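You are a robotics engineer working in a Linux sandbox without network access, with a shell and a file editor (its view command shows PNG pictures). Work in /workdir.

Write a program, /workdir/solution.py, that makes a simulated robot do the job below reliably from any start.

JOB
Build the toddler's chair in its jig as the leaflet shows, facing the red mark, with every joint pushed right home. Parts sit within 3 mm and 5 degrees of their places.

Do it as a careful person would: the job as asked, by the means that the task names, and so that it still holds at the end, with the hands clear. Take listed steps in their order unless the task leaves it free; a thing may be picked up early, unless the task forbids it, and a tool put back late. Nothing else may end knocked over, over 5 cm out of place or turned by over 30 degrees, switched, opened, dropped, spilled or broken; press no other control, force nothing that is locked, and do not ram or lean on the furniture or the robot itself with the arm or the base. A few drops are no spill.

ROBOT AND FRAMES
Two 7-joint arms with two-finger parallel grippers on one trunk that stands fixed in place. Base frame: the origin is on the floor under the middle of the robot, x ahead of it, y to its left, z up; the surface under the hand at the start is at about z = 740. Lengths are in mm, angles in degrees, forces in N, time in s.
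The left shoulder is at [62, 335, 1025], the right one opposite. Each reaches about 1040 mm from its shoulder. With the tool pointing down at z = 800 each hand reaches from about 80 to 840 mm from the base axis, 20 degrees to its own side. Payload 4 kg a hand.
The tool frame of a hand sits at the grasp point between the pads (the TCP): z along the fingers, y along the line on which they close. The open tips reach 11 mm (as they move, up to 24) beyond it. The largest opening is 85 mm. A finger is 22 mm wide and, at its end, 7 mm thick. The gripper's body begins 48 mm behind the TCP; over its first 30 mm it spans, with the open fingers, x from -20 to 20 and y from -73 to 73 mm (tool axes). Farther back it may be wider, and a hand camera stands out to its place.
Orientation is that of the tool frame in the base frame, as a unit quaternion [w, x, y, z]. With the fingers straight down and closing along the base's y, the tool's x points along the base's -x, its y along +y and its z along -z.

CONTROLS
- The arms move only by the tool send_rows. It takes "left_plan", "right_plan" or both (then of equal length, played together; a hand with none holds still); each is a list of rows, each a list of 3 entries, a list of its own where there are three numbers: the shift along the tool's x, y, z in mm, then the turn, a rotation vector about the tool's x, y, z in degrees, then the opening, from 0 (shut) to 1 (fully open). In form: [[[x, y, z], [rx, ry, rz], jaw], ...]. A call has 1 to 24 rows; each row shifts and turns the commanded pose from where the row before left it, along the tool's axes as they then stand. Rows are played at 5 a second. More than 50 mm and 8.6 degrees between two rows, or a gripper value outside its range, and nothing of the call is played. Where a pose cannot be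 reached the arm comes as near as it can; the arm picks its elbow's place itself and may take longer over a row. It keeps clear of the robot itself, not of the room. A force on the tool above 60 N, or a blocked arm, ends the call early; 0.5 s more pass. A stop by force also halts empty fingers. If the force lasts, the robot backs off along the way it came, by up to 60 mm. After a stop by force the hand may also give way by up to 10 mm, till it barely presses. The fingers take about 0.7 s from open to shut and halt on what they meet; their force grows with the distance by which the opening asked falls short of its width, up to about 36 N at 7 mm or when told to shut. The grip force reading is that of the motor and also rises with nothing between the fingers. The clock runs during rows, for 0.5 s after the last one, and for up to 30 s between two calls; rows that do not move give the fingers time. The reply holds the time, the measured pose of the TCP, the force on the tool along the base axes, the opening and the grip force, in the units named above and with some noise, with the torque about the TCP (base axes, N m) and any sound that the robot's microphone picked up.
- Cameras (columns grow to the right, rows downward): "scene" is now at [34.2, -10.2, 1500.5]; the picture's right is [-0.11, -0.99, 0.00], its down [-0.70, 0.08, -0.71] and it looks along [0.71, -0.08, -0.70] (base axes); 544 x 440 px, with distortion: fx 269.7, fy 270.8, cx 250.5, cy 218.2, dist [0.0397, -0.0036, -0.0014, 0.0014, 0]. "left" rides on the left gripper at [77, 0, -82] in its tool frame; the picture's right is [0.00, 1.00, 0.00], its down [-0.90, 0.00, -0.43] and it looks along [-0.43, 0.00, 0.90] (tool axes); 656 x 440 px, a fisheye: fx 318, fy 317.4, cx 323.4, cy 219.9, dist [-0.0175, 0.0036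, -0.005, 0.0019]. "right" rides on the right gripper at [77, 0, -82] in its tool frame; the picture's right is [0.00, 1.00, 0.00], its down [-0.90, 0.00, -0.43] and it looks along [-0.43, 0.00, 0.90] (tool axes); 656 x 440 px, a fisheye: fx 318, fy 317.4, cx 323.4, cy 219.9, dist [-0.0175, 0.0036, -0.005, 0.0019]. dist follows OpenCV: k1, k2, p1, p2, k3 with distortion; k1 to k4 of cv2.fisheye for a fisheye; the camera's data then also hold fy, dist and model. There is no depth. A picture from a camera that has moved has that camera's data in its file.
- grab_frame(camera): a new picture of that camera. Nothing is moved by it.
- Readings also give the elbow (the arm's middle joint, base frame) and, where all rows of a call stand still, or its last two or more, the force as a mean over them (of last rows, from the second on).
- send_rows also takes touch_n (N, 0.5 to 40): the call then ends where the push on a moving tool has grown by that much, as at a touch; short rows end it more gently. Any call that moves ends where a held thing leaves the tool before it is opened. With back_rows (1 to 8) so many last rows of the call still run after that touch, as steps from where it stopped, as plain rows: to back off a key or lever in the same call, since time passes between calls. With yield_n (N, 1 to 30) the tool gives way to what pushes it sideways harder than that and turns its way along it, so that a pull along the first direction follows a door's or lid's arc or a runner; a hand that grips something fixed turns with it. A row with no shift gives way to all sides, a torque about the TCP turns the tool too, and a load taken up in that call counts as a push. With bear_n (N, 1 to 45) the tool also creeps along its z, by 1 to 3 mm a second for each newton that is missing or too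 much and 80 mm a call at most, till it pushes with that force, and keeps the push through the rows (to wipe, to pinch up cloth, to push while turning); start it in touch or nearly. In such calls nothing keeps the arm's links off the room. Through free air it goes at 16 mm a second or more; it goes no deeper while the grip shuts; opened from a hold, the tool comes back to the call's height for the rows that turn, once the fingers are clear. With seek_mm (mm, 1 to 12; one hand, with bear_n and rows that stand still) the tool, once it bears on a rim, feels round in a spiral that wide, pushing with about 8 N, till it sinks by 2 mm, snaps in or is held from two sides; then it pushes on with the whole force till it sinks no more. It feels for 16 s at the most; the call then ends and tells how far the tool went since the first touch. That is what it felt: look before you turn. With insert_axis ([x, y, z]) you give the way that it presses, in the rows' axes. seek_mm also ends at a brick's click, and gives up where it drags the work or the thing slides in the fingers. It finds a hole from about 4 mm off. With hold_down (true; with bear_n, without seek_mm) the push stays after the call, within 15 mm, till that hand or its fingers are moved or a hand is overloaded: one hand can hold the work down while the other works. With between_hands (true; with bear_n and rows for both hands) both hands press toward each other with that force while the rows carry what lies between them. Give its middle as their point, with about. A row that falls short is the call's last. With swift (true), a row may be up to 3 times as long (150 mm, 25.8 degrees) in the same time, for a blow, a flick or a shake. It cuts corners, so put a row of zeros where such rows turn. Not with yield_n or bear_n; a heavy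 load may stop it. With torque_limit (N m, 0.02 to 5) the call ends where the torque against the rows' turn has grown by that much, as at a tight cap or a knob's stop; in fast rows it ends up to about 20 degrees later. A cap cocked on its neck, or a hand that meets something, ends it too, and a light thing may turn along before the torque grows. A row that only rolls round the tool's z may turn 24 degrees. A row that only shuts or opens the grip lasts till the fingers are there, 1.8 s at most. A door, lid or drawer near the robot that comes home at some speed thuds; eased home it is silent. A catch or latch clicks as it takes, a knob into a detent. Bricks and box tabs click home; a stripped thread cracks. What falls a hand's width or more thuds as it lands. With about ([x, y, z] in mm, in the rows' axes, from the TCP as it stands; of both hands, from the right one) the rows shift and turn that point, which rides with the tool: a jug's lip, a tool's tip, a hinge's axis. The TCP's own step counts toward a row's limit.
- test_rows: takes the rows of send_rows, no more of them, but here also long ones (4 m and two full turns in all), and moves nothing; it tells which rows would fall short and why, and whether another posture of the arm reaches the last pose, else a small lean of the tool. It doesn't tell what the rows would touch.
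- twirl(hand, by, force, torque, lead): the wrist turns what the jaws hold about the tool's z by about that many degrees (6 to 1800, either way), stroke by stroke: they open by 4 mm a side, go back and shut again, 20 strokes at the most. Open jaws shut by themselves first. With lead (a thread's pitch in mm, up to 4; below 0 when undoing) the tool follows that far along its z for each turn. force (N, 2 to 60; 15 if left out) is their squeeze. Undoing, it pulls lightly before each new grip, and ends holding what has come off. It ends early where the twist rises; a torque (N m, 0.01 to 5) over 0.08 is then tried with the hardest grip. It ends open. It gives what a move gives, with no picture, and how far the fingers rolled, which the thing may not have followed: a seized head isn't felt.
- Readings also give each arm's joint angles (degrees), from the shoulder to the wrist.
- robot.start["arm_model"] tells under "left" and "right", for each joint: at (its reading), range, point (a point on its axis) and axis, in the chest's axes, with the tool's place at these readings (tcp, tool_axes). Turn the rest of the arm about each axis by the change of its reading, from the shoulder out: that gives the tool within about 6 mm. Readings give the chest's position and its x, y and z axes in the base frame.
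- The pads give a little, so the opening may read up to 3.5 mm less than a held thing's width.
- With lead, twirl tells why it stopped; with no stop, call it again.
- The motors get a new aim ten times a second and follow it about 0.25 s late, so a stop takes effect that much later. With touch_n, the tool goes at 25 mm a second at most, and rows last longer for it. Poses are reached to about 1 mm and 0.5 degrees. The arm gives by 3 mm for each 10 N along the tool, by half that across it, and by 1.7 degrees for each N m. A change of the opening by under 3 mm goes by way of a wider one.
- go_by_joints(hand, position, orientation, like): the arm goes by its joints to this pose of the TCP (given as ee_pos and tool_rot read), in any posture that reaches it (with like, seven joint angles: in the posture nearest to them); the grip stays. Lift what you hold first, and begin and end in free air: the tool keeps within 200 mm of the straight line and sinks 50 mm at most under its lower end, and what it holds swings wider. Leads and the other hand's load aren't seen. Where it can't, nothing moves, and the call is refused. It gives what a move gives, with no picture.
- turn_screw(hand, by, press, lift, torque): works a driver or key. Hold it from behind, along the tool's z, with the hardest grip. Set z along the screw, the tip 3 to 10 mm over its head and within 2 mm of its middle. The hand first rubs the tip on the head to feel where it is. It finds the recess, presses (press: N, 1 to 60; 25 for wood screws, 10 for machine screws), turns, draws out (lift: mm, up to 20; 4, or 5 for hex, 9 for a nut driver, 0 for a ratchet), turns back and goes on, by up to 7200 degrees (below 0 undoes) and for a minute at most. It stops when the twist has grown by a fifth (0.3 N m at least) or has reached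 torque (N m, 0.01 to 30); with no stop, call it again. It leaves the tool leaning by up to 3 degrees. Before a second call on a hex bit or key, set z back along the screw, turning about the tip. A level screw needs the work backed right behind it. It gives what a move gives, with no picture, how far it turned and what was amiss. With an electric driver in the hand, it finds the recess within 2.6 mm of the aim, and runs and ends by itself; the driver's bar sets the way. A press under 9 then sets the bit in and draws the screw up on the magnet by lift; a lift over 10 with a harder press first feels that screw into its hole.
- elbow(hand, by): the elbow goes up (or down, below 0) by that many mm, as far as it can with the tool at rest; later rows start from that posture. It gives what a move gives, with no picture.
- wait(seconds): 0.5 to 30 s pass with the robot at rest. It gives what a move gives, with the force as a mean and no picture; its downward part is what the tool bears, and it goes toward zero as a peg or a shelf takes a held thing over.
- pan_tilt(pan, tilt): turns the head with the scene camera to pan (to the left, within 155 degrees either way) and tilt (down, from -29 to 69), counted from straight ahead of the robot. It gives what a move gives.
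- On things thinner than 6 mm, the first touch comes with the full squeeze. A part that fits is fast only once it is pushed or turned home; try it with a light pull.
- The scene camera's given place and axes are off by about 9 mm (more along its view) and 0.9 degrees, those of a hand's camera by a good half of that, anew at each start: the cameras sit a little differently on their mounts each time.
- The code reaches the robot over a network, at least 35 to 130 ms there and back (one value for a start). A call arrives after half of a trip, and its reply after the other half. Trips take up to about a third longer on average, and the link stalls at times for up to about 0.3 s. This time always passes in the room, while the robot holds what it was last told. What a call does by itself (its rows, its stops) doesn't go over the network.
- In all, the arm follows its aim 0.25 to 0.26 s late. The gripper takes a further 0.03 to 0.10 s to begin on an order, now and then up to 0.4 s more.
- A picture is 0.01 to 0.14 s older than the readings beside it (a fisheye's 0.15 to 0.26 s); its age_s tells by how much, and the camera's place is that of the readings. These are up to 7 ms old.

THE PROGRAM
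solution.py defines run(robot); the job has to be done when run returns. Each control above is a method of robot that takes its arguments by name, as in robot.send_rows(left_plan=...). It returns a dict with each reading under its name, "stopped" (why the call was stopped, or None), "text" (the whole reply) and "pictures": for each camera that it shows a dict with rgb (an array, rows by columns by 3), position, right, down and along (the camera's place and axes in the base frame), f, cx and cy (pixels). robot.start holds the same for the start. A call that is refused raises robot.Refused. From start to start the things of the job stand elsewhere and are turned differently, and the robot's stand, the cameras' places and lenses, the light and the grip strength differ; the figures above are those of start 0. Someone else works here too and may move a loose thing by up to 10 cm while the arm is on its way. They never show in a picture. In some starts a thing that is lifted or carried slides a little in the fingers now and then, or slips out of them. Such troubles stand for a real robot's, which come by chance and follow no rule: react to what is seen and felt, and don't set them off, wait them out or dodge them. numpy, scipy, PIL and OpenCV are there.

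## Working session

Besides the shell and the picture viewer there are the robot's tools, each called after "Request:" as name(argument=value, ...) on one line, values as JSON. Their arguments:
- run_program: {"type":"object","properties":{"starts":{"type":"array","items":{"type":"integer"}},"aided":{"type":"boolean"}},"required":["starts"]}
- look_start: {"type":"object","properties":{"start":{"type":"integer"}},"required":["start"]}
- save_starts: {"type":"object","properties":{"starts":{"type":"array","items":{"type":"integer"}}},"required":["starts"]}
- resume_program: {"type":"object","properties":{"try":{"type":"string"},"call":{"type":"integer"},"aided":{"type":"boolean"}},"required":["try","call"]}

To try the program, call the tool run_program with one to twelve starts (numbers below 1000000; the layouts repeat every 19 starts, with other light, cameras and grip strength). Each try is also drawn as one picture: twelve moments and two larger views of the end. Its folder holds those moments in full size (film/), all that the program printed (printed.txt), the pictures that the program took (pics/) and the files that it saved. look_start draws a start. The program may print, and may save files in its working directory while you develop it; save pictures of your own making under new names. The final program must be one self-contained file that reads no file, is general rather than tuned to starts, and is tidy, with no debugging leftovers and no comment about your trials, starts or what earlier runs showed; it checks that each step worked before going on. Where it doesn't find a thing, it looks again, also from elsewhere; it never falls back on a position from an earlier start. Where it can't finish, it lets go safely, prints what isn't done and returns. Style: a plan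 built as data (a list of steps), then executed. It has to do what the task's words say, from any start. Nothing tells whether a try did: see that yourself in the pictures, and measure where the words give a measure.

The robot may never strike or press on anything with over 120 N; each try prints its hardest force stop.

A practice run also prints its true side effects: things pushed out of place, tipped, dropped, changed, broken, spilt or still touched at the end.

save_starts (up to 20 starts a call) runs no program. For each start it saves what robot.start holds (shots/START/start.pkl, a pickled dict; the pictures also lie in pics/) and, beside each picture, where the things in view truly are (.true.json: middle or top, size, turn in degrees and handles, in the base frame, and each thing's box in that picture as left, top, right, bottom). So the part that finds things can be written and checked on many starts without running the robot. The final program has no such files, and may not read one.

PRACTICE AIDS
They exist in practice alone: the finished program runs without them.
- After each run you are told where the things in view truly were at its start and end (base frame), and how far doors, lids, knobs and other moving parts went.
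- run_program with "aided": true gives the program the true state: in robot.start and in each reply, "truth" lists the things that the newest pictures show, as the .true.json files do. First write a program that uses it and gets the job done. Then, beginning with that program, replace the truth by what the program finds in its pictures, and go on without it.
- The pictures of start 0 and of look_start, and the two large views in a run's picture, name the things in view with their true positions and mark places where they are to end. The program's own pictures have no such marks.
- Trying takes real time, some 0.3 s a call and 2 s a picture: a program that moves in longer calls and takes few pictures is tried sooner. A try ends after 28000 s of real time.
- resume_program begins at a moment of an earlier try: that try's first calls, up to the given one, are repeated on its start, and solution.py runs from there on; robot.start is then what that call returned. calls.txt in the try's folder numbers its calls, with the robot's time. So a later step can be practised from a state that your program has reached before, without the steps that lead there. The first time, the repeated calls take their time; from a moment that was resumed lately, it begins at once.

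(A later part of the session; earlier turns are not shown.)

Request:
run_program(starts=[46,47,48,49,50,51], aided=true)

```text
start 46: the program ran to its end; ended at 2344 s after 835 calls; force stops 0; side effects: none; picture: runs/031_start46/film.png
truly, at the start (base frame, mm): slotted leg middle [404.0, -158.0, 805.0], turned -49.0 degrees; slotted leg middle [392.0, -226.0, 805.0], turned 155.0 degrees; slotted leg middle [406.0, -411.0, 805.0], turned -121.0 degrees; slotted leg middle [415.0, -541.0, 805.0], turned -131.0 degrees; plain rail middle [533.0, -266.0, 757.0], turned 34.0 degrees; plain rail middle [729.0, -516.0, 757.0], turned 6.0 degrees; pinned rail middle [794.0, -64.0, 765.0], turned -32.0 degrees; pinned rail middle [854.0, -265.0, 765.0], turned -53.0 degrees; seat board middle [405.0, 343.0, 748.0], turned -89.0 degrees; seat board middle [493.0, 294.0, 748.0], turned -97.0 degrees; seat board middle [595.0, 335.0, 748.0], turned -91.0 degrees; seat board middle [673.0, 305.0, 748.0], turned -89.0 degrees; square peg middle [490.0, -426.0, 793.0], turned -84.0 degrees; square peg middle [545.0, -420.0, 793.0], turned -84.0 degrees; grooved post middle [620.0, -413.0, 844.0], turned -84.0 degrees; grooved post middle [685.0, -407.0, 844.0], turned 96.0 degrees
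truly, at the end (base frame, mm): slotted leg middle [625.0, -90.0, 823.0], turned 90.0 degrees; slotted leg middle [625.0, 100.0, 823.0], turned 180.0 degrees; slotted leg middle [435.0, 100.0, 823.0], turned -90.0 degrees; slotted leg middle [435.0, -90.0, 823.0], turned 0.0 degrees; plain rail middle [625.0, 5.0, 871.0], turned 90.0 degrees; plain rail middle [459.0, -265.0, 749.0], turned 51.0 degrees; pinned rail middle [794.0, -64.0, 765.0], turned -32.0 degrees; pinned rail middle [854.0, -265.0, 765.0], turned -53.0 degrees; seat board middle [405.0, 343.0, 748.0], turned -89.0 degrees; seat board middle [493.0, 294.0, 748.0], turned -97.0 degrees; seat board middle [595.0, 335.0, 748.0], turned -91.0 degrees; seat board middle [673.0, 305.0, 748.0], turned -89.0 degrees; square peg middle [490.0, -426.0, 793.0], turned -84.0 degrees; square peg middle [545.0, -420.0, 793.0], turned -84.0 degrees; grooved post middle [620.0, -413.0, 844.0], turned -84.0 degrees; grooved post middle [685.0, -407.0, 844.0], turned 96.0 degrees
[160] TROUBLE back rail: the plain rail slipped out of the fingers 
[202] TROUBLE front rail: the parts do not lie as they were last seen 
[495] TROUBLE front rail: the plain rail slipped out of the fingers 
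[539] TROUBLE front rail: stopped (right hand): the arm was blocked (forearm on something outside); the commanded pose is now the measured one 
Not done: front rail, left rail, right rail, rear middle board, front middle board, back board, front board, left peg, right peg, left post, right post, lowest slat, middle slat, highest slat, top rail, putting the rack back, looking the chair over.

start 47: the program ran to its end; ended at 1825 s after 777 calls; force stops 0; side effects: tc stand tipped; picture: runs/031_start47/film.png
truly, at the start (base frame, mm): slotted leg middle [361.0, 54.0, 805.0], turned 132.0 degrees; slotted leg middle [389.0, -277.0, 805.0], turned -21.0 degrees; slotted leg middle [601.0, -536.0, 805.0], turned -135.0 degrees; slotted leg middle [404.0, -397.0, 805.0], turned -155.0 degrees; plain rail middle [475.0, -248.0, 757.0], turned -97.0 degrees; plain rail middle [529.0, -261.0, 757.0], turned -90.0 degrees; pinned rail middle [876.0, -89.0, 765.0], turned -78.0 degrees; pinned rail middle [576.0, -271.0, 765.0], turned 87.0 degrees; seat board middle [393.0, 264.0, 748.0], turned -93.0 degrees; seat board middle [496.0, 319.0, 748.0], turned -93.0 degrees; seat board middle [592.0, 330.0, 748.0], turned -94.0 degrees; seat board middle [673.0, 305.0, 748.0], turned -89.0 degrees; square peg middle [492.0, -427.0, 793.0], turned -99.0 degrees; square peg middle [546.0, -435.0, 793.0], turned -99.0 degrees; grooved post middle [620.0, -447.0, 844.0], turned -99.0 degrees; grooved post middle [684.0, -457.0, 844.0], turned 81.0 degrees
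truly, at the end (base frame, mm): slotted leg middle [625.0, 100.0, 823.0], turned 180.0 degrees; slotted leg middle [625.0, -90.0, 823.0], turned 90.0 degrees; slotted leg middle [435.0, -90.0, 823.0], turned 0.0 degrees; slotted leg middle [435.0, 100.0, 823.0], turned -90.0 degrees; plain rail middle [436.0, 5.0, 871.0], turned -90.0 degrees; pinned rail middle [531.0, -90.0, 879.0], turned 0.0 degrees; pinned rail middle [530.0, 100.0, 879.0], turned 180.0 degrees; seat board middle [499.0, 5.0, 896.0], turned -90.0 degrees; seat board middle [562.0, 5.0, 896.0], turned -90.0 degrees; seat board middle [625.0, 4.0, 896.0], turned -90.0 degrees; seat board middle [435.0, 5.0, 896.0], turned -90.0 degrees; square peg middle [435.0, 101.0, 881.0], turned -90.0 degrees; square peg middle [435.0, -90.0, 881.0], turned 0.0 degrees; grooved post middle [625.0, 100.0, 956.0], turned -90.0 degrees; grooved post middle [672.0, -509.0, 760.0], turned -35.0 degrees; ladder slat middle [666.0, -227.0, 767.0], turned -81.0 degrees
[398] TROUBLE right peg: the peg slipped out of the fingers 
[489] TROUBLE right post: the post slipped out of the fingers 
[544] TROUBLE right post: a post is nowhere to be seen 
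[596] TROUBLE right post: a post is nowhere to be seen 
[650] TROUBLE right post: a post is nowhere to be seen 
[677] TROUBLE right post: the post slipped out of the fingers 
[728] TROUBLE right post: a post is nowhere to be seen 
[776] TROUBLE right post: a post is nowhere to be seen 
Not done: right post, lowest slat, middle slat, highest slat, top rail, putting the rack back, looking the chair over.

start 48: the program ran to its end; ended at 1732 s after 795 calls; force stops 0; side effects: none; picture: runs/031_start48/film.png
truly, at the start (base frame, mm): slotted leg middle [539.0, -515.0, 805.0], turned 177.0 degrees; slotted leg middle [423.0, -198.0, 805.0], turned -155.0 degrees; slotted leg middle [443.0, -268.0, 805.0], turned -48.0 degrees; slotted leg middle [457.0, -497.0, 805.0], turned -34.0 degrees; plain rail middle [511.0, -273.0, 757.0], turned -98.0 degrees; plain rail middle [576.0, -270.0, 757.0], turned -91.0 degrees; pinned rail middle [624.0, -269.0, 765.0], turned -99.0 degrees; pinned rail middle [681.0, -275.0, 765.0], turned -85.0 degrees; seat board middle [451.0, 353.0, 748.0], turned -94.0 degrees; seat board middle [542.0, 317.0, 748.0], turned -91.0 degrees; seat board middle [630.0, 280.0, 748.0], turned -86.0 degrees; seat board middle [721.0, 294.0, 748.0], turned -93.0 degrees; square peg middle [530.0, -409.0, 793.0], turned -94.0 degrees; square peg middle [585.0, -413.0, 793.0], turned -94.0 degrees; grooved post middle [660.0, -419.0, 844.0], turned -94.0 degrees; grooved post middle [725.0, -424.0, 844.0], turned 86.0 degrees
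truly, at the end (base frame, mm): slotted leg middle [675.0, -90.0, 823.0], turned 90.0 degrees; slotted leg middle [675.0, 100.0, 823.0], turned -180.0 degrees; slotted leg middle [485.0, 100.0, 823.0], turned -90.0 degrees; slotted leg middle [485.0, -90.0, 823.0], turned 0.0 degrees; plain rail middle [485.0, 5.0, 871.0], turned -90.0 degrees; pinned rail middle [580.0, -90.0, 879.0], turned 0.0 degrees; pinned rail middle [580.0, 100.0, 879.0], turned 0.0 degrees; seat board middle [485.0, 6.0, 896.0], turned -90.0 degrees; seat board middle [549.0, 5.0, 896.0], turned -90.0 degrees; seat board middle [612.0, 5.0, 896.0], turned -90.0 degrees; seat board middle [675.0, 5.0, 896.0], turned -90.0 degrees; square peg middle [485.0, 100.0, 881.0], turned 0.0 degrees; square peg middle [485.0, -90.0, 881.0], turned 0.0 degrees; grooved post middle [675.0, 100.0, 956.0], turned -90.0 degrees; grooved post middle [675.0, -90.0, 956.0], turned 90.0 degrees; ladder slat middle [675.0, 6.0, 941.0], turned -90.0 degrees
[85] TROUBLE back right leg: the leg slipped out of the fingers 
[110] TROUBLE back right leg: the leg slipped out of the fingers 
[156] TROUBLE front left leg: the parts do not lie as they were last seen 
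[160] TROUBLE front left leg: the parts do not lie as they were last seen 
[331] TROUBLE rear middle board: the board slipped out of the fingers 
[360] TROUBLE rear middle board: the board slipped out of the fingers 
[386] TROUBLE front middle board: the board slipped out of the fingers 
[494] TROUBLE left peg: the peg slipped out of the fingers 
[726] TROUBLE top rail: the top rail slipped out of the fingers 
The chair is built.

start 49: the program ran to its end; ended at 1326 s after 694 calls; force stops 0; side effects: none; picture: runs/031_start49/film.png
truly, at the start (base frame, mm): slotted leg middle [421.0, 27.0, 805.0], turned 80.0 degrees; slotted leg middle [421.0, -419.0, 805.0], turned 102.0 degrees; slotted leg middle [418.0, -116.0, 805.0], turned 159.0 degrees; slotted leg middle [503.0, -422.0, 805.0], turned -22.0 degrees; plain rail middle [453.0, -247.0, 757.0], turned 62.0 degrees; plain rail middle [721.0, -520.0, 757.0], turned 17.0 degrees; pinned rail middle [625.0, -231.0, 765.0], turned 62.0 degrees; pinned rail middle [483.0, -353.0, 765.0], turned 2.0 degrees; seat board middle [437.0, 289.0, 748.0], turned -87.0 degrees; seat board middle [531.0, 298.0, 748.0], turned -82.0 degrees; seat board middle [639.0, 344.0, 748.0], turned -92.0 degrees; seat board middle [720.0, 342.0, 748.0], turned -89.0 degrees; square peg middle [611.0, -397.0, 793.0], turned -90.0 degrees; square peg middle [666.0, -397.0, 793.0], turned -90.0 degrees; grooved post middle [741.0, -398.0, 844.0], turned -90.0 degrees; grooved post middle [806.0, -399.0, 844.0], turned 90.0 degrees
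truly, at the end (base frame, mm): slotted leg middle [675.0, 100.0, 823.0], turned -180.0 degrees; slotted leg middle [485.0, -90.0, 823.0], turned 0.0 degrees; slotted leg middle [485.0, 100.0, 823.0], turned -90.0 degrees; slotted leg middle [675.0, -90.0, 823.0], turned 90.0 degrees; plain rail middle [485.0, 5.0, 871.0], turned 90.0 degrees; pinned rail middle [580.0, 100.0, 879.0], turned 180.0 degrees; pinned rail middle [580.0, -90.0, 879.0], turned -180.0 degrees; seat board middle [548.0, 5.0, 896.0], turned -90.0 degrees; seat board middle [611.0, 5.0, 896.0], turned -90.0 degrees; seat board middle [485.0, 5.0, 896.0], turned -90.0 degrees; seat board middle [675.0, 5.0, 896.0], turned -90.0 degrees; square peg middle [485.0, 100.0, 881.0], turned -90.0 degrees; square peg middle [485.0, -90.0, 881.0], turned 0.0 degrees; grooved post middle [675.0, 100.0, 956.0], turned -90.0 degrees; grooved post middle [675.0, -90.0, 956.0], turned 90.0 degrees; ladder slat middle [675.0, 6.0, 941.0], turned 90.0 degrees
[207] TROUBLE left rail: the pinned rail slipped out of the fingers 
[417] TROUBLE right peg: the peg slipped out of the fingers 
[521] TROUBLE lowest slat: the slat slipped out of the fingers 
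[614] TROUBLE highest slat: the parts do not lie as they were last seen 
The chair is built.

start 50: the program ran to its end; ended at 1614 s after 782 calls; force stops 0; side effects: tc board4 was dropped, not set down; tc post1 was dropped, not set down; tc crest was dropped, not set down; picture: runs/031_start50/film.png
truly, at the start (base frame, mm): slotted leg middle [533.0, -220.0, 805.0], turned 127.0 degrees; slotted leg middle [486.0, -413.0, 805.0], turned 25.0 degrees; slotted leg middle [381.0, -126.0, 805.0], turned -33.0 degrees; slotted leg middle [378.0, -419.0, 805.0], turned 126.0 degrees; plain rail middle [453.0, -133.0, 757.0], turned -84.0 degrees; plain rail middle [599.0, -45.0, 757.0], turned -177.0 degrees; pinned rail middle [892.0, -74.0, 765.0], turned 90.0 degrees; pinned rail middle [615.0, -161.0, 765.0], turned -79.0 degrees; seat board middle [394.0, 395.0, 748.0], turned -90.0 degrees; seat board middle [494.0, 405.0, 748.0], turned -92.0 degrees; seat board middle [573.0, 413.0, 748.0], turned -92.0 degrees; seat board middle [658.0, 425.0, 748.0], turned -89.0 degrees; square peg middle [445.0, -340.0, 793.0], turned -84.0 degrees; square peg middle [499.0, -334.0, 793.0], turned -84.0 degrees; grooved post middle [574.0, -327.0, 844.0], turned -84.0 degrees; grooved post middle [639.0, -321.0, 844.0], turned 96.0 degrees
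truly, at the end (base frame, mm): slotted leg middle [625.0, 10.0, 823.0], turned 90.0 degrees; slotted leg middle [435.0, 10.0, 823.0], turned 0.0 degrees; slotted leg middle [625.0, 200.0, 823.0], turned 180.0 degrees; slotted leg middle [435.0, 200.0, 823.0], turned -90.0 degrees; plain rail middle [436.0, 105.0, 871.0], turned -90.0 degrees; pinned rail middle [530.0, 10.0, 879.0], turned 180.0 degrees; pinned rail middle [530.0, 200.0, 879.0], turned 0.0 degrees; seat board middle [562.0, 105.0, 896.0], turned -90.0 degrees; seat board middle [435.0, 105.0, 896.0], turned -90.0 degrees; seat board middle [626.0, 105.0, 896.0], turned -90.0 degrees; seat board middle [499.0, 104.0, 896.0], turned -90.0 degrees; square peg middle [435.0, 200.0, 881.0], turned 0.0 degrees; square peg middle [435.0, 10.0, 881.0], turned 0.0 degrees; grooved post middle [625.0, 10.0, 956.0], turned 90.0 degrees; grooved post middle [625.0, 200.0, 956.0], turned -90.0 degrees; ladder slat middle [625.0, 105.0, 1019.0], turned -90.0 degrees
[298] TROUBLE rear middle board: the board slipped out of the fingers 
[349] TROUBLE front middle board: the board slipped out of the fingers 
[432] TROUBLE front board: the board slipped out of the fingers 
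[568] TROUBLE right post: the post slipped out of the fingers 
[596] TROUBLE right post: the parts do not lie as they were last seen 
[729] TROUBLE top rail: the top rail slipped out of the fingers 
The chair is built.

start 51: the program ran to its end; ended at 722 s after 283 calls; force stops 0; side effects: none; picture: runs/031_start51/film.png
truly, at the start (base frame, mm): slotted leg middle [422.0, -116.0, 805.0], turned 88.0 degrees; slotted leg middle [404.0, -30.0, 805.0], turned 10.0 degrees; slotted leg middle [749.0, -421.0, 805.0], turned 15.0 degrees; slotted leg middle [443.0, -332.0, 805.0], turned 89.0 degrees; plain rail middle [471.0, -191.0, 757.0], turned -91.0 degrees; plain rail middle [559.0, -121.0, 757.0], turned 87.0 degrees; pinned rail middle [609.0, -168.0, 765.0], turned -95.0 degrees; pinned rail middle [673.0, -167.0, 765.0], turned -76.0 degrees; seat board middle [441.0, 440.0, 748.0], turned -89.0 degrees; seat board middle [523.0, 435.0, 748.0], turned -88.0 degrees; seat board middle [629.0, 449.0, 748.0], turned -83.0 degrees; seat board middle [723.0, 405.0, 748.0], turned -89.0 degrees; square peg middle [600.0, -346.0, 793.0], turned -89.0 degrees; square peg middle [655.0, -344.0, 793.0], turned -89.0 degrees; grooved post middle [730.0, -342.0, 844.0], turned -89.0 degrees; grooved post middle [795.0, -341.0, 844.0], turned 91.0 degrees
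truly, at the end (base frame, mm): slotted leg middle [675.0, 10.0, 823.0], turned 90.0 degrees; slotted leg middle [675.0, 199.0, 823.0], turned 180.0 degrees; slotted leg middle [490.0, -354.0, 805.0], turned -90.0 degrees; slotted leg middle [485.0, 200.0, 823.0], turned -90.0 degrees; plain rail middle [471.0, -191.0, 757.0], turned -91.0 degrees; plain rail middle [559.0, -121.0, 757.0], turned 87.0 degrees; pinned rail middle [609.0, -168.0, 765.0], turned -95.0 degrees; pinned rail middle [673.0, -167.0, 765.0], turned -76.0 degrees; seat board middle [441.0, 440.0, 748.0], turned -89.0 degrees; seat board middle [523.0, 435.0, 748.0], turned -88.0 degrees; seat board middle [629.0, 449.0, 748.0], turned -83.0 degrees; seat board middle [723.0, 405.0, 748.0], turned -89.0 degrees; square peg middle [600.0, -346.0, 793.0], turned -88.0 degrees; square peg middle [655.0, -344.0, 793.0], turned -88.0 degrees; grooved post middle [730.0, -342.0, 844.0], turned -89.0 degrees; grooved post middle [795.0, -341.0, 844.0], turned 91.0 degrees
[133] TROUBLE front right leg: the leg slipped out of the fingers 
[156] TROUBLE front right leg: the parts do not lie as they were last seen 
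[211] TROUBLE front right leg: the parts do not lie as they were last seen 
[255] TROUBLE front right leg: the leg does not sit right 
[255] TROUBLE front right leg: no hand can bring a leg to its place 
[264] TROUBLE front right leg: no hand can bring a leg to its place 
[273] TROUBLE front right leg: no hand can bring a leg to its place 
[282] TROUBLE front right leg: no hand can bring a leg to its place 
Not done: front right leg, back rail, front rail, left rail, right rail, rear middle board, front middle board, back board, front board, left peg, right peg, left post, right post, lowest slat, middle slat, highest slat, top rail, putting the rack back, looking the chair over.
```

```bash
cd /workdir; ls; ls src runs | head -80; wc -l src/*.py
```

```text
dev
notes.txt
pics
runs
shots
solution.py
src
start0
tmp
runs:
002_start0
003_start0
004_start0
005_start0
006_start0
007_start0
007_start13
008_start1
008_start2
008_start3
008_start4
008_start5
008_start6
008_start7
008_start8
008_start9
009_start10
009_start11
009_start12
009_start14
009_start15
009_start16
009_start17
009_start18
010_start16
010_start18
011_start18
012_start18
013_start16
013_start3
014_start16
015_start16
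016_start16
017_start0
017_start14
017_start18
017_start3
018_start14
019_start14
020_start0
020_start14
020_start18
020_start3
021_start3
022_start1
022_start10
022_start14
022_start2
022_start4
022_start5
022_start6
022_start7
022_start8
022_start9
023_start10
023_start11
023_start12
023_start13
023_start15
023_start7
024_start0
025_start3
026_start5
026_start8
027_start19
027_start20
027_start22
027_start26
027_start28
027_start29
028_start21
028_start23
028_start30
028_start31
028_start35
028_start36
029_start40
029_start41
029_start42
   208 src/a_geometry.py
   117 src/b_parts.py
   314 src/c_vision.py
   307 src/d_search.py
    89 src/e_reach.py
   310 src/f_hand.py
   418 src/h_grasp.py
   183 src/i_look.py
   397 src/j_build.py
    87 src/k_plan.py
  2430 total
```

```bash
cd /workdir; cat src/h_grasp.py
```

```text
# ---------------------------------------------------------------------------- choosing grasps

ACROSS = {"x": turn(z=90), "y": np.eye(4), "z": turn(x=90)}

# For each kind: the axes across which it is gripped and its width there; then, each with its cost,
# the spots along its x, those along its z, and how far the pads reach past the spot.
RAIL_HOLDS = [("y", 18, {0: 0, 25: 2, 50: 6}, {17: 0}, {12: 0, 4: 2, -4: 4}),
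              ("z", 34, {0: 0, 58: 7}, {17: 0}, {5: 0, 0: 2})]
HOLDS = {
    "leg": [("xy", 38, {0: 0}, {102: 0, 120: 2, 65: 3, 28: 3}, {14: 0, -4: 4})],
    "plain rail": RAIL_HOLDS,
    "pinned rail": RAIL_HOLDS,
    "board": [("y", 56, {0: 0, 15: 3, 35: 8, 65: 16}, {8: 0}, {5: 0, 1: 1.5})],
    "peg": [("xy", 12, {0: 0}, {39: 0, 15: 0, 47: 2, 7: 2}, {8: 0, 3: 1}),
            ("z", 54, {0: 8}, {27: 0}, {4: 0})],
    "post": [("xy", 28, {0: 0}, {152: 0, 110: 3, 75: 6}, {10: 0, -2: 4})],
    "slat": [("y", 8, {0: 0, 12: 1, 24: 2, 36: 4}, {19: 0}, {12: 0, 2: 2}),
             ("z", 24, {0: 0, 20: 2, 40: 4}, {19: 0}, {3: 0, 1: 2, -2: 6})],
    "top rail": [("y", 24, {0: 0, 20: 1, 40: 4}, {26: 0}, {16: 0, 2: 2}),
                 ("z", 52, {0: 0, 20: 3}, {26: 0}, {8: 0, 0: 2})],
}
LEAST_GAP = 1.0
ASIDE, SHOVE, DRAG = "aside", "shove", "drag"


@dataclass(eq=False)
class Step:
    """One part to be set in one place."""
    name: str
    kind: str
    place: np.ndarray   # in the plan: from the middle of the jig's plate
    depth: float        # how far the part sinks from meeting its joint till it is home
    early: float = 0.0  # how far short of home the fingers may let go where they have no room

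    def in_jig(self, jig):
        return replace(self, place=jig.pose @ shift(z=PLATE) @ self.place)


@dataclass(eq=False)
class Grasp:
    """The tool's pose in the frame of a part, and the part's width there."""
    pose: np.ndarray
    width: float
    cost: float = 0.0


@dataclass(eq=False)
class Approach:
    """The hand looks from lookout, swings to entry, goes straight to tool and leaves by exit."""
    lookout: Stance
    entry: Stance
    tool: np.ndarray
    exit: np.ndarray
    opening: float
    cost: float


@dataclass(eq=False)
class Carry:
    """One hand takes one part to the place of a step."""
    hand: Hand
    body: Body
    grasp: Grasp
    skew: tuple
    pick: Approach
    step: Step
    put: Approach


@functools.cache
def grasps_of(kind):
    grasps = []
    for axes, width, along_x, along_z, bites in HOLDS[kind]:
        probes = probes_of(hand_shape(width - 8))
        behind_pads = probes[probes[:, 2] < finger_reach(width) - 47]
        along_x = {sign * x: cost for x, cost in along_x.items() for sign in (1, -1)}
        pitches = np.arange(0, 360, 7.5)
        for axis, x, z, bite, pitch, flip in itertools.product(axes, along_x, along_z, bites, pitches, (0, 180)):
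            skew = np.radians(abs((pitch + 45) % 90 - 45))
            tip = (bite - 11 * np.sin(skew)) / np.cos(skew)
            pose = shift(x, 0, z) @ ACROSS[axis] @ turn(y=pitch) @ turn(z=flip) @ shift(z=tip - finger_reach(width))
            if SHAPES[kind].distance(apply(pose, behind_pads)).min() > 0:
                grasps.append(Grasp(pose, width, along_x[x] + along_z[z] + bites[bite]))
    return grasps


def shoves(body, middle, direction):
    """Grasps that set the finger tips just before the rack or a slat in it, to shove along a line through middle."""
    square = heading_of(body.pose[:3, 1] * np.sign(body.pose[0, 1]))
    stances = [(46, 0)] + [(0, heading) for heading in (20, -20, 40, -40, 55, -55, 90, -90)]
    slants = (35, 25, 45, 55, 15) if body.kind == "slat" else (55, 45, 35, 0)
    for (width, heading), slant, flip in itertools.product(stances, slants, (90, 270)):
        tool = turn(z=square + heading - 90) @ turn(x=slant) @ turn(z=flip) @ DOWN
        fingers = apply(tool, probes_of(finger_shape(width + 14, 1.5)))
        spot = middle - fingers[fingers[:, 2] < fingers[:, 2].min() + 0.1].mean(0) - 170 * direction
        for _ in range(12):
            spot += direction * (gap_to(fingers + spot, [body], 60) - 3)
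        if gap_to(fingers[fingers[:, 2] < fingers[:, 2].min() + 25] + spot, [body], 5) < 4:
            yield Grasp(shift(*spot) @ tool, width)


def presses(hand, body, spot, slants, headings, yaws):
    """Tool poses whose shut finger tips touch a body's top over a spot; at heading 0 they lean toward the shoulder."""
    column = spot + np.outer(np.arange(-60, 120, 0.25), UP)
    inward = turn(z=heading_of(shoulder_of(hand.side) - spot))
    for top, slant, heading, yaw in itertools.product(column[body.distance(column) < 0][-1:], slants, headings, yaws):
        tool = inward @ turn(z=heading) @ turn(y=slant) @ turn(z=yaw) @ DOWN
        tips = apply(tool, box(11, 7, (finger_reach(0),) * 2))
        lowest = tips[tips[:, 2] < tips[:, 2].min() + 2]
        yield shift(*top - [*lowest.mean(0)[:2], tips[:, 2].min()]) @ tool


def symmetries(kind):
    """The turns that leave a part as it was."""
    yaws = {"leg": (0,), "post": (0,), "peg": (0, 90, 180, 270)}.get(kind, (0, 180))
    turns = [turn(z=yaw) for yaw in yaws]
    if kind in ("plain rail", "board", "slat", "peg"):
        turns += [pose @ shift(z=SHAPES[kind].high[2]) @ turn(x=180) for pose in turns]
    return turns


def slant_of(tool):
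    """The angle between the fingers and straight down."""
    return 180 - lean_of(tool)


def way_out(hand, tool, body, opening, bodies):
    """The pose straight back from tool where the fingers are clear of body, and the least gap so far."""
    probes, between = probes_of(hand_shape(round(opening))), probes_of(finger_shape(0))
    upward = [unit(UP - tool[2, 1] * tool[:3, 1])] if abs(tool[2, 1]) < 0.7 else []
    for direction in upward + [-tool[:3, 2]]:
        gap = 15.0
        for distance in range(0, 110, 6):
            pose = shift(*direction * distance) @ tool
            gap = hand.room.gap(apply(pose, probes), bodies, gap)
            if gap < LEAST_GAP or gap_to(apply(pose, probes), [body], 5) < LEAST_GAP:
                break
            if gap_to(apply(pose, between), [body], 15) > 10:
                if hand.stance(pose):
                    return pose, gap
                break
    return None, 0.0


def stance_near(hand, tool, bodies):
    """A stance at the tool pose, drawn toward the shoulder or the wrist as far as reach and room demand."""
    inward, back = unit((shoulder_of(hand.side) - tool[:3, 3]) * [1, 1, 0]), tool[:3, 2] * [-1, -1, 0]
    for offset in (0 * inward, 20 * inward, 40 * inward, 50 * back, 70 * inward, 100 * back):
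        stance = hand.stance(shift(*offset) @ tool)
        if stance and hand.room.gap(apply(stance.tool, probes_of(hand_shape(85))), bodies, 10) > 8:
            return stance
    return None


def approach(hand, lookout, entry, tool, leave, opening, gap, bodies):
    """The approach by these poses, if the arm can take them all in one posture."""
    stances = [stance_near(hand, lookout, bodies), *map(hand.stance, (entry, tool, leave))]
    if not all(stances):
        return None
    joints = np.array([stance.joints for stance in stances])
    if np.ptp(joints, axis=0).max() > 60 or min(hand.arm_gap(q, bodies, hand.other.rest) for q in joints) < 10:
        return None
    strain = max(0.0, (abs(joints) - JOINT_LIMITS).max() + 10) + max(0.0, 28 - joints[1:, 3].min())
    return Approach(stances[0], stances[1], tool, leave, opening, 8 / (gap + 1) + strain / 8)


def pick_approach(hand, body, grasp, skew):
    """With a skew, a roll and a yaw, the fingers close aslant, and the part rights itself between them."""
    square = body.pose @ grasp.pose
    spot, axis = apply(square, [0, 0, 15]), unit(square[[1, 0, 2], 1] * [1, -1, 0])
    tool = shift(*spot) @ turn(z=skew[1]) @ turn(*skew[0] * axis) @ shift(*-spot) @ square
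    pads = apply(tool, box(8, grasp.width / 2 - 3, (finger_reach(grasp.width + 20) - 4, 0))).reshape(2, 2, 2, 3)
    if skew[0] and not (body.distance(pads) < 0).any((0, 2)).all() or not hand.stance(tool):
        return None
    bodies = hand.room.besides(body)
    for spare, cost in ((14, 0), (7, 3)):
        opening = float(np.clip(grasp.width + spare + 0.5 * norm(skew), 0, 85))
        entry, gap = way_out(hand, tool, body, opening, bodies)
        if entry is not None:
            rise = max(40.0, TABLE_Z + LEG_HEIGHT + 45 - entry[2, 3])
            lifted = shift(z=TENON + 12 if body.kind == "post" else 42) @ tool
            way = approach(hand, shift(z=rise) @ entry, entry, tool, lifted, opening, gap, bodies)
            missed = sum(max(offset_of(tool, miss)) < 20 for miss in hand.room.misses)
            return way and replace(way, cost=way.cost + cost + 8 * missed)
    return None


def put_approach(hand, step, grasp, bodies):
    """The approach that takes a part so held as near to home as the hand has room to go."""
    home, opening = step.place @ grasp.pose, grasp.width + 6
    entry = shift(z=step.depth + 6) @ home
    if not hand.stance(entry):
        return None
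    probes = apply(home, probes_of(hand_shape(round(opening))))
    early, gap = None, 15.0
    for height in np.linspace(step.depth + 6, 0, 23):
        here = hand.room.gap(probes + height * UP, bodies, gap)
        if here < (3 if step.kind == "slat" else LEAST_GAP):
            break
        early, gap = height, here
    if early is None or early > step.early:
        return None
    tool = shift(z=early) @ home
    leave, _ = way_out(hand, tool, part(step.kind, shift(z=early) @ step.place), opening, bodies)
    if leave is None:
        return None
    if abs(tool[2, 1]) < 0.7 and entry[2, 3] > leave[2, 3]:
        leave = entry
    # A peg comes by way of the seat's middle, from where it cannot fall off the table.
    by = (hand.room.jig.middle - step.place[:3, 3]) * [1, 0.6, 0] * (step.kind == "peg" and step.name != ASIDE)
    way = approach(hand, shift(*by + 30 * UP) @ entry, entry, tool, leave, opening, gap, bodies)
    return way and replace(way, cost=way.cost + slant_of(tool) / 10 + early / 6)


def free_places(room, body):
    """Places in the stand or on the table, easy to reach, where a part can be set down for a new grip."""
    others = room.besides(body)
    for holder, yaw in itertools.product(room.holders, (0, 90, 180, 270)):
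        if holder.kind == body.kind and not any(holder.overlaps(other) for other in others if other in room.loose):
            depth = TABLE_Z + STAND_HEIGHT - holder.pose[2, 3]
            yield Step(ASIDE, body.kind, holder.pose @ turn(z=yaw), depth, depth - 18)
    attitudes = [] if body.kind in ("post", "peg") else [np.eye(4)]
    sides = [turn(x=90), turn(x=-90)] + ([turn(y=90), turn(y=-90)] if body.kind in SQUARE else [turn(x=180)])
    sides.sort(key=lambda side: -side[2, :3] @ body.pose[2, :3])
    attitudes += sides[:int(lean_of(body.pose) > 45)] if body in room.loose else sides
    bare, corner, (x, y, _) = np.ones((1800, 1100), np.uint8), np.array([200, -900]), room.jig.middle
    behind_chair = box((x, x + 500), (y - 120, y + 120), 0)
    for piece in [behind_chair, *pieces_of(others)]:
        cv2.fillConvexPoly(bare, cv2.convexHull(np.round(piece[:, :2] - corner).astype(np.int32)), 0)
    clearance = cv2.distanceTransform(bare, cv2.DIST_L2, 3)
    spots = np.array([(x + dx, y + dy) for dx in range(-130, 200, 10) for dy in range(-540, 481, 10)])
    for attitude, yaw, side in itertools.product(attitudes, (90, 0, 180, 270, 45, 135, 225, 315), (1, -1)):
        pose = resting(body.kind, turn(z=yaw) @ attitude, TABLE_Z).pose
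        outlines = spots[:, None] + apply(pose, body.shape.edge_points[::3])[:, :2]
        gaps = sample(clearance, outlines - corner).min(1) * (outlines[..., 0].min(1) > x - 155)
        handy = [500, 280 * side * np.sign(body.middle[1] - y)]
        best = np.argmax(np.where(gaps > 12, 8 * np.minimum(gaps, 55) - norm(spots - handy, axis=1), -np.inf))
        if gaps[best] > 12:
            yield Step(ASIDE, body.kind, shift(*spots[best]) @ pose, 4, 4)


def skews_of(body, daring):
    """The rolls and yaws by which the fingers may close askew on a part; only a narrow one is sure to right itself."""
    if abs(body.pose[2, 2]) < 0.99:
        return list(itertools.product(range(-30, 31, 10) if daring else (0,), (0, -25, 25)))
    most = {"post": 0, "peg": 0, "slat": 0, "leg": 10, "board": 15 if daring else 5}.get(body.kind, 35)
    return [(roll, 0) for roll in range(-most, most + 1, 5)]


def lifts_freely(room, body):
    """Whether a part can be lifted without taking another one along."""
    points = apply(body.pose, probes_of(body.shape))
    others = [other for other in room.besides(body) if other.kind in HOLDS]
    gaps = [gap_to(points + z * UP, others, 0) for z in range(0, 48, 6)]
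    return min(gaps) > gaps[0] - 3


def slides_freely(body, offset, others):
    points = apply(body.pose, probes_of(body.shape)) + 2 * UP
    gaps = [gap_to(points + share * offset, others, 5) for share in np.linspace(0, 1, 12)]
    return min(gaps) > min(gaps[0], 4) - 1.5


def openness(room, body, others):
    """How easy it is for a hand to get at a part that lies there."""
    beyond, aside, _ = body.middle - room.jig.middle
    hard_to_reach = max(0.0, body.middle[0] - 650) + max(0.0, abs(aside) - 420) + max(0.0, 220 - abs(aside)) * (beyond > 0)
    return gap_to(apply(body.pose, probes_of(body.shape)), others, 60) - hard_to_reach / 3


def first(options):
    return next(filter(None, options), None)


@contextlib.contextmanager
def imagined(bodies, move):
    """Takes the bodies to be moved, for the time being."""
    poses = [body.pose for body in bodies]
    for body in bodies:
        body.pose = move @ body.pose
    try:
        yield
    finally:
        for body, pose in zip(bodies, poses):
            body.pose = pose


class Planner:
    """Chooses the hand, the part and the grasp for a step."""

    def __init__(self, room, daring=False):
        self.room, self.daring, self.picks = room, daring, {}

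    def pick(self, hand, body, grasp, skew):
        key = hand, body.pose.tobytes(), grasp, skew
        if key not in self.picks:
            self.picks[key] = pick_approach(hand, body, grasp, skew)
        return self.picks[key]

    def direct(self, step, parts):
        """The cheapest way for one hand to carry one of the parts to the step's place, or None."""
        room = self.room
        put_for = functools.cache(lambda hand, same, grasp, body: put_approach(hand, same, grasp, room.besides(body)))
        alike = [replace(step, place=step.place @ symmetry) for symmetry in symmetries(step.kind)]
        options, parts = [], [body for body in parts if lifts_freely(room, body)]
        for body, grasp in itertools.product(parts, grasps_of(step.kind)):
            taken = slant_of(body.pose @ grasp.pose)
            for same, hand in itertools.product(alike, room.hands) if taken < 80 else []:
                given = slant_of(same.place @ grasp.pose)
                cost = grasp.cost + taken / 20 + given / 10 + max(0.0, -hand.side * body.middle[1]) / 100
                if given < 95:
                    options += [(cost + abs(roll) / 3 + abs(yaw) / 2, hand, body, grasp, (roll, yaw), same)
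                                for roll, yaw in skews_of(body, self.daring)]
        best, least = None, np.inf
        for cost, hand, body, grasp, skew, same in sorted(options, key=lambda option: option[0]):
            if cost + 2 > least:
                break
            pick = self.pick(hand, body, grasp, skew)
            put = pick and put_for(hand, same, grasp, body)
            if put:
                total = cost + pick.cost + put.cost + abs(pick.lookout.joints - put.lookout.joints).max() / 120
                if total < least:
                    best, least = Carry(hand, body, grasp, skew, pick, same, put), total
        return best

    def slide(self, name, hand, body, pick, offset):
        """A carry in which the fingers go on from pick by offset and so move a body over the table, or None."""
        others, move = self.room.besides(*self.room.group_of(body)), shift(*offset)
        probes = apply(pick.tool, probes_of(hand_shape(round(pick.opening))))
        way = (share * offset + z * UP for share in np.linspace(1, 0, 12) for z in (0, 25))
        if hand.stance(move @ pick.tool) and all(gap_to(probes + by, others, 5) > 2 for by in way):
            poses = (move @ pose for pose in (pick.lookout.tool, pick.entry.tool, pick.tool, pick.entry.tool))
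            put = approach(hand, *poses, pick.opening, 10, others)
            if put and abs(put.entry.joints - pick.entry.joints).max() < 70:
                return Carry(hand, body, None, (0, 0), pick, Step(name, body.kind, move @ body.pose, 0), put)
        return None

    def shove_rack(self, offset):
        """A carry that shoves the rack over the table by offset, or None."""
        room, group = self.room, self.room.group_of(self.room.rack)
        whole, middle = joined(group), np.r_[room.rack.middle[:2], group[-1].middle[2] if group[1:] else TABLE_Z + 3]
        if slides_freely(whole, offset, room.besides(*group)):
            for grasp, hand in itertools.product(shoves(group[-1], middle, unit(offset)), room.hands):
                pick = pick_approach(hand, whole, grasp, (0, 0))
                if carry := pick and self.slide(SHOVE, hand, room.rack, pick, offset):
                    return carry
        return None

    def draw_near(self, step):
        """The shortest shove of the rack that brings all its slats well within reach for the step, or None.

        A slat that is gripped aslant wedges in its slot, so the fingers have to reach it squarely.
        """
        rack = self.room.rack
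        group = self.room.group_of(rack) if rack and step.kind == "slat" else []
        if len(group) < 2:
            return None
        inward = -rack.pose[:3, 1] * np.sign(rack.pose[0, 1])
        for spare, distance, veer in itertools.product((25, 5), range(40, 240, 20), (0, 8, -8, 16, -16)):
            offset = distance * apply(turn(z=veer), inward)
            carry = self.shove_rack(offset)
            with imagined(group, shift(*offset - spare * inward)):
                if carry and all(self.direct(step, [slat]) for slat in group[1:]):
                    return carry
        return None

    def by_stop(self, step, parts):
        """A carry to a place from where there is one to the step's place; else into the open."""
        halfway = None
        for body in parts:
            for stop in free_places(self.room, body):
                carry = self.direct(stop, [body])
                with imagined([body], stop.place @ inverse(body.pose)):
                    if carry and self.direct(step, [body]):
                        return carry
                if not any(max(offset_of(stop.place, used)) < 30 for used in self.room.stops):
                    halfway = halfway or carry and (carry, stop)
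        if halfway:
            self.room.stops.append(halfway[1].place)
        return halfway and halfway[0]

    def make_room(self, parts):
        """A carry that sets aside a loose part that lies on or close by one of these."""
        near = [other for body, other in itertools.product(parts, self.room.loose)
                if other is not body and gap_to(apply(body.pose, probes_of(body.shape)), [other]) < 20]
        return first(self.direct(stop, [other]) for other in near for stop in free_places(self.room, other))

    def drag_clear(self, body, gain):
        """A carry that drags a lying part to a place that is more open by gain, with the finger tips on its top."""
        room, others, whole = self.room, self.room.besides(body), joined([body])
        length = body.pose[:3, 2 * (body.kind in SQUARE)] * body.shape.radius
        if whole.shape.low[2] > TABLE_Z + 45 or abs(unit(length)[2]) > 0.7:
            return None
        picks = []
        for share, hand in itertools.product((0, 0.4, -0.4, 0.8, -0.8), room.hands):
            spot = body.middle + share * length
            for tool in presses(hand, body, spot, range(10, 80, 15), range(-90, 91, 30), range(0, 360, 90)):
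                if pick := pick_approach(hand, whole, Grasp(shift(z=4) @ tool, -85), (0, 0)):
                    picks.append((pick.cost + 6 * abs(share) + slant_of(tool) / 15, hand, pick))
        picks.sort(key=lambda option: option[0])
        offsets = [apply(turn(z=heading), [way, 0, 0]) for way in (50, 100, 160) for heading in range(0, 360, 10)]
        gains = [openness(room, whole.at(shift(*by)), others) - openness(room, whole, others) - norm(by) / 20 for by in offsets]
        for more, offset in sorted(zip(gains, offsets), key=lambda option: -option[0]):
            on_table = whole.shape.low[0] + offset[0] > room.jig.middle[0] - 150
            if more > gain and on_table and slides_freely(body, offset, others):
                if carry := first(self.slide(DRAG, hand, body, pick, offset) for _, hand, pick in picks):
                    return carry
        return None

    def carry(self, step, parts):
        """The next carry on the way of one of the parts to the step's place, or None."""
        daring = Planner(self.room, daring=True)
        return (self.direct(step, parts) or self.draw_near(step) or self.by_stop(step, parts)
                or first(self.drag_clear(body, 10) for body in parts)
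                or daring.direct(step, parts) or daring.by_stop(step, parts) or daring.make_room(parts)
                or first(self.drag_clear(body, -40) for body in parts))
```

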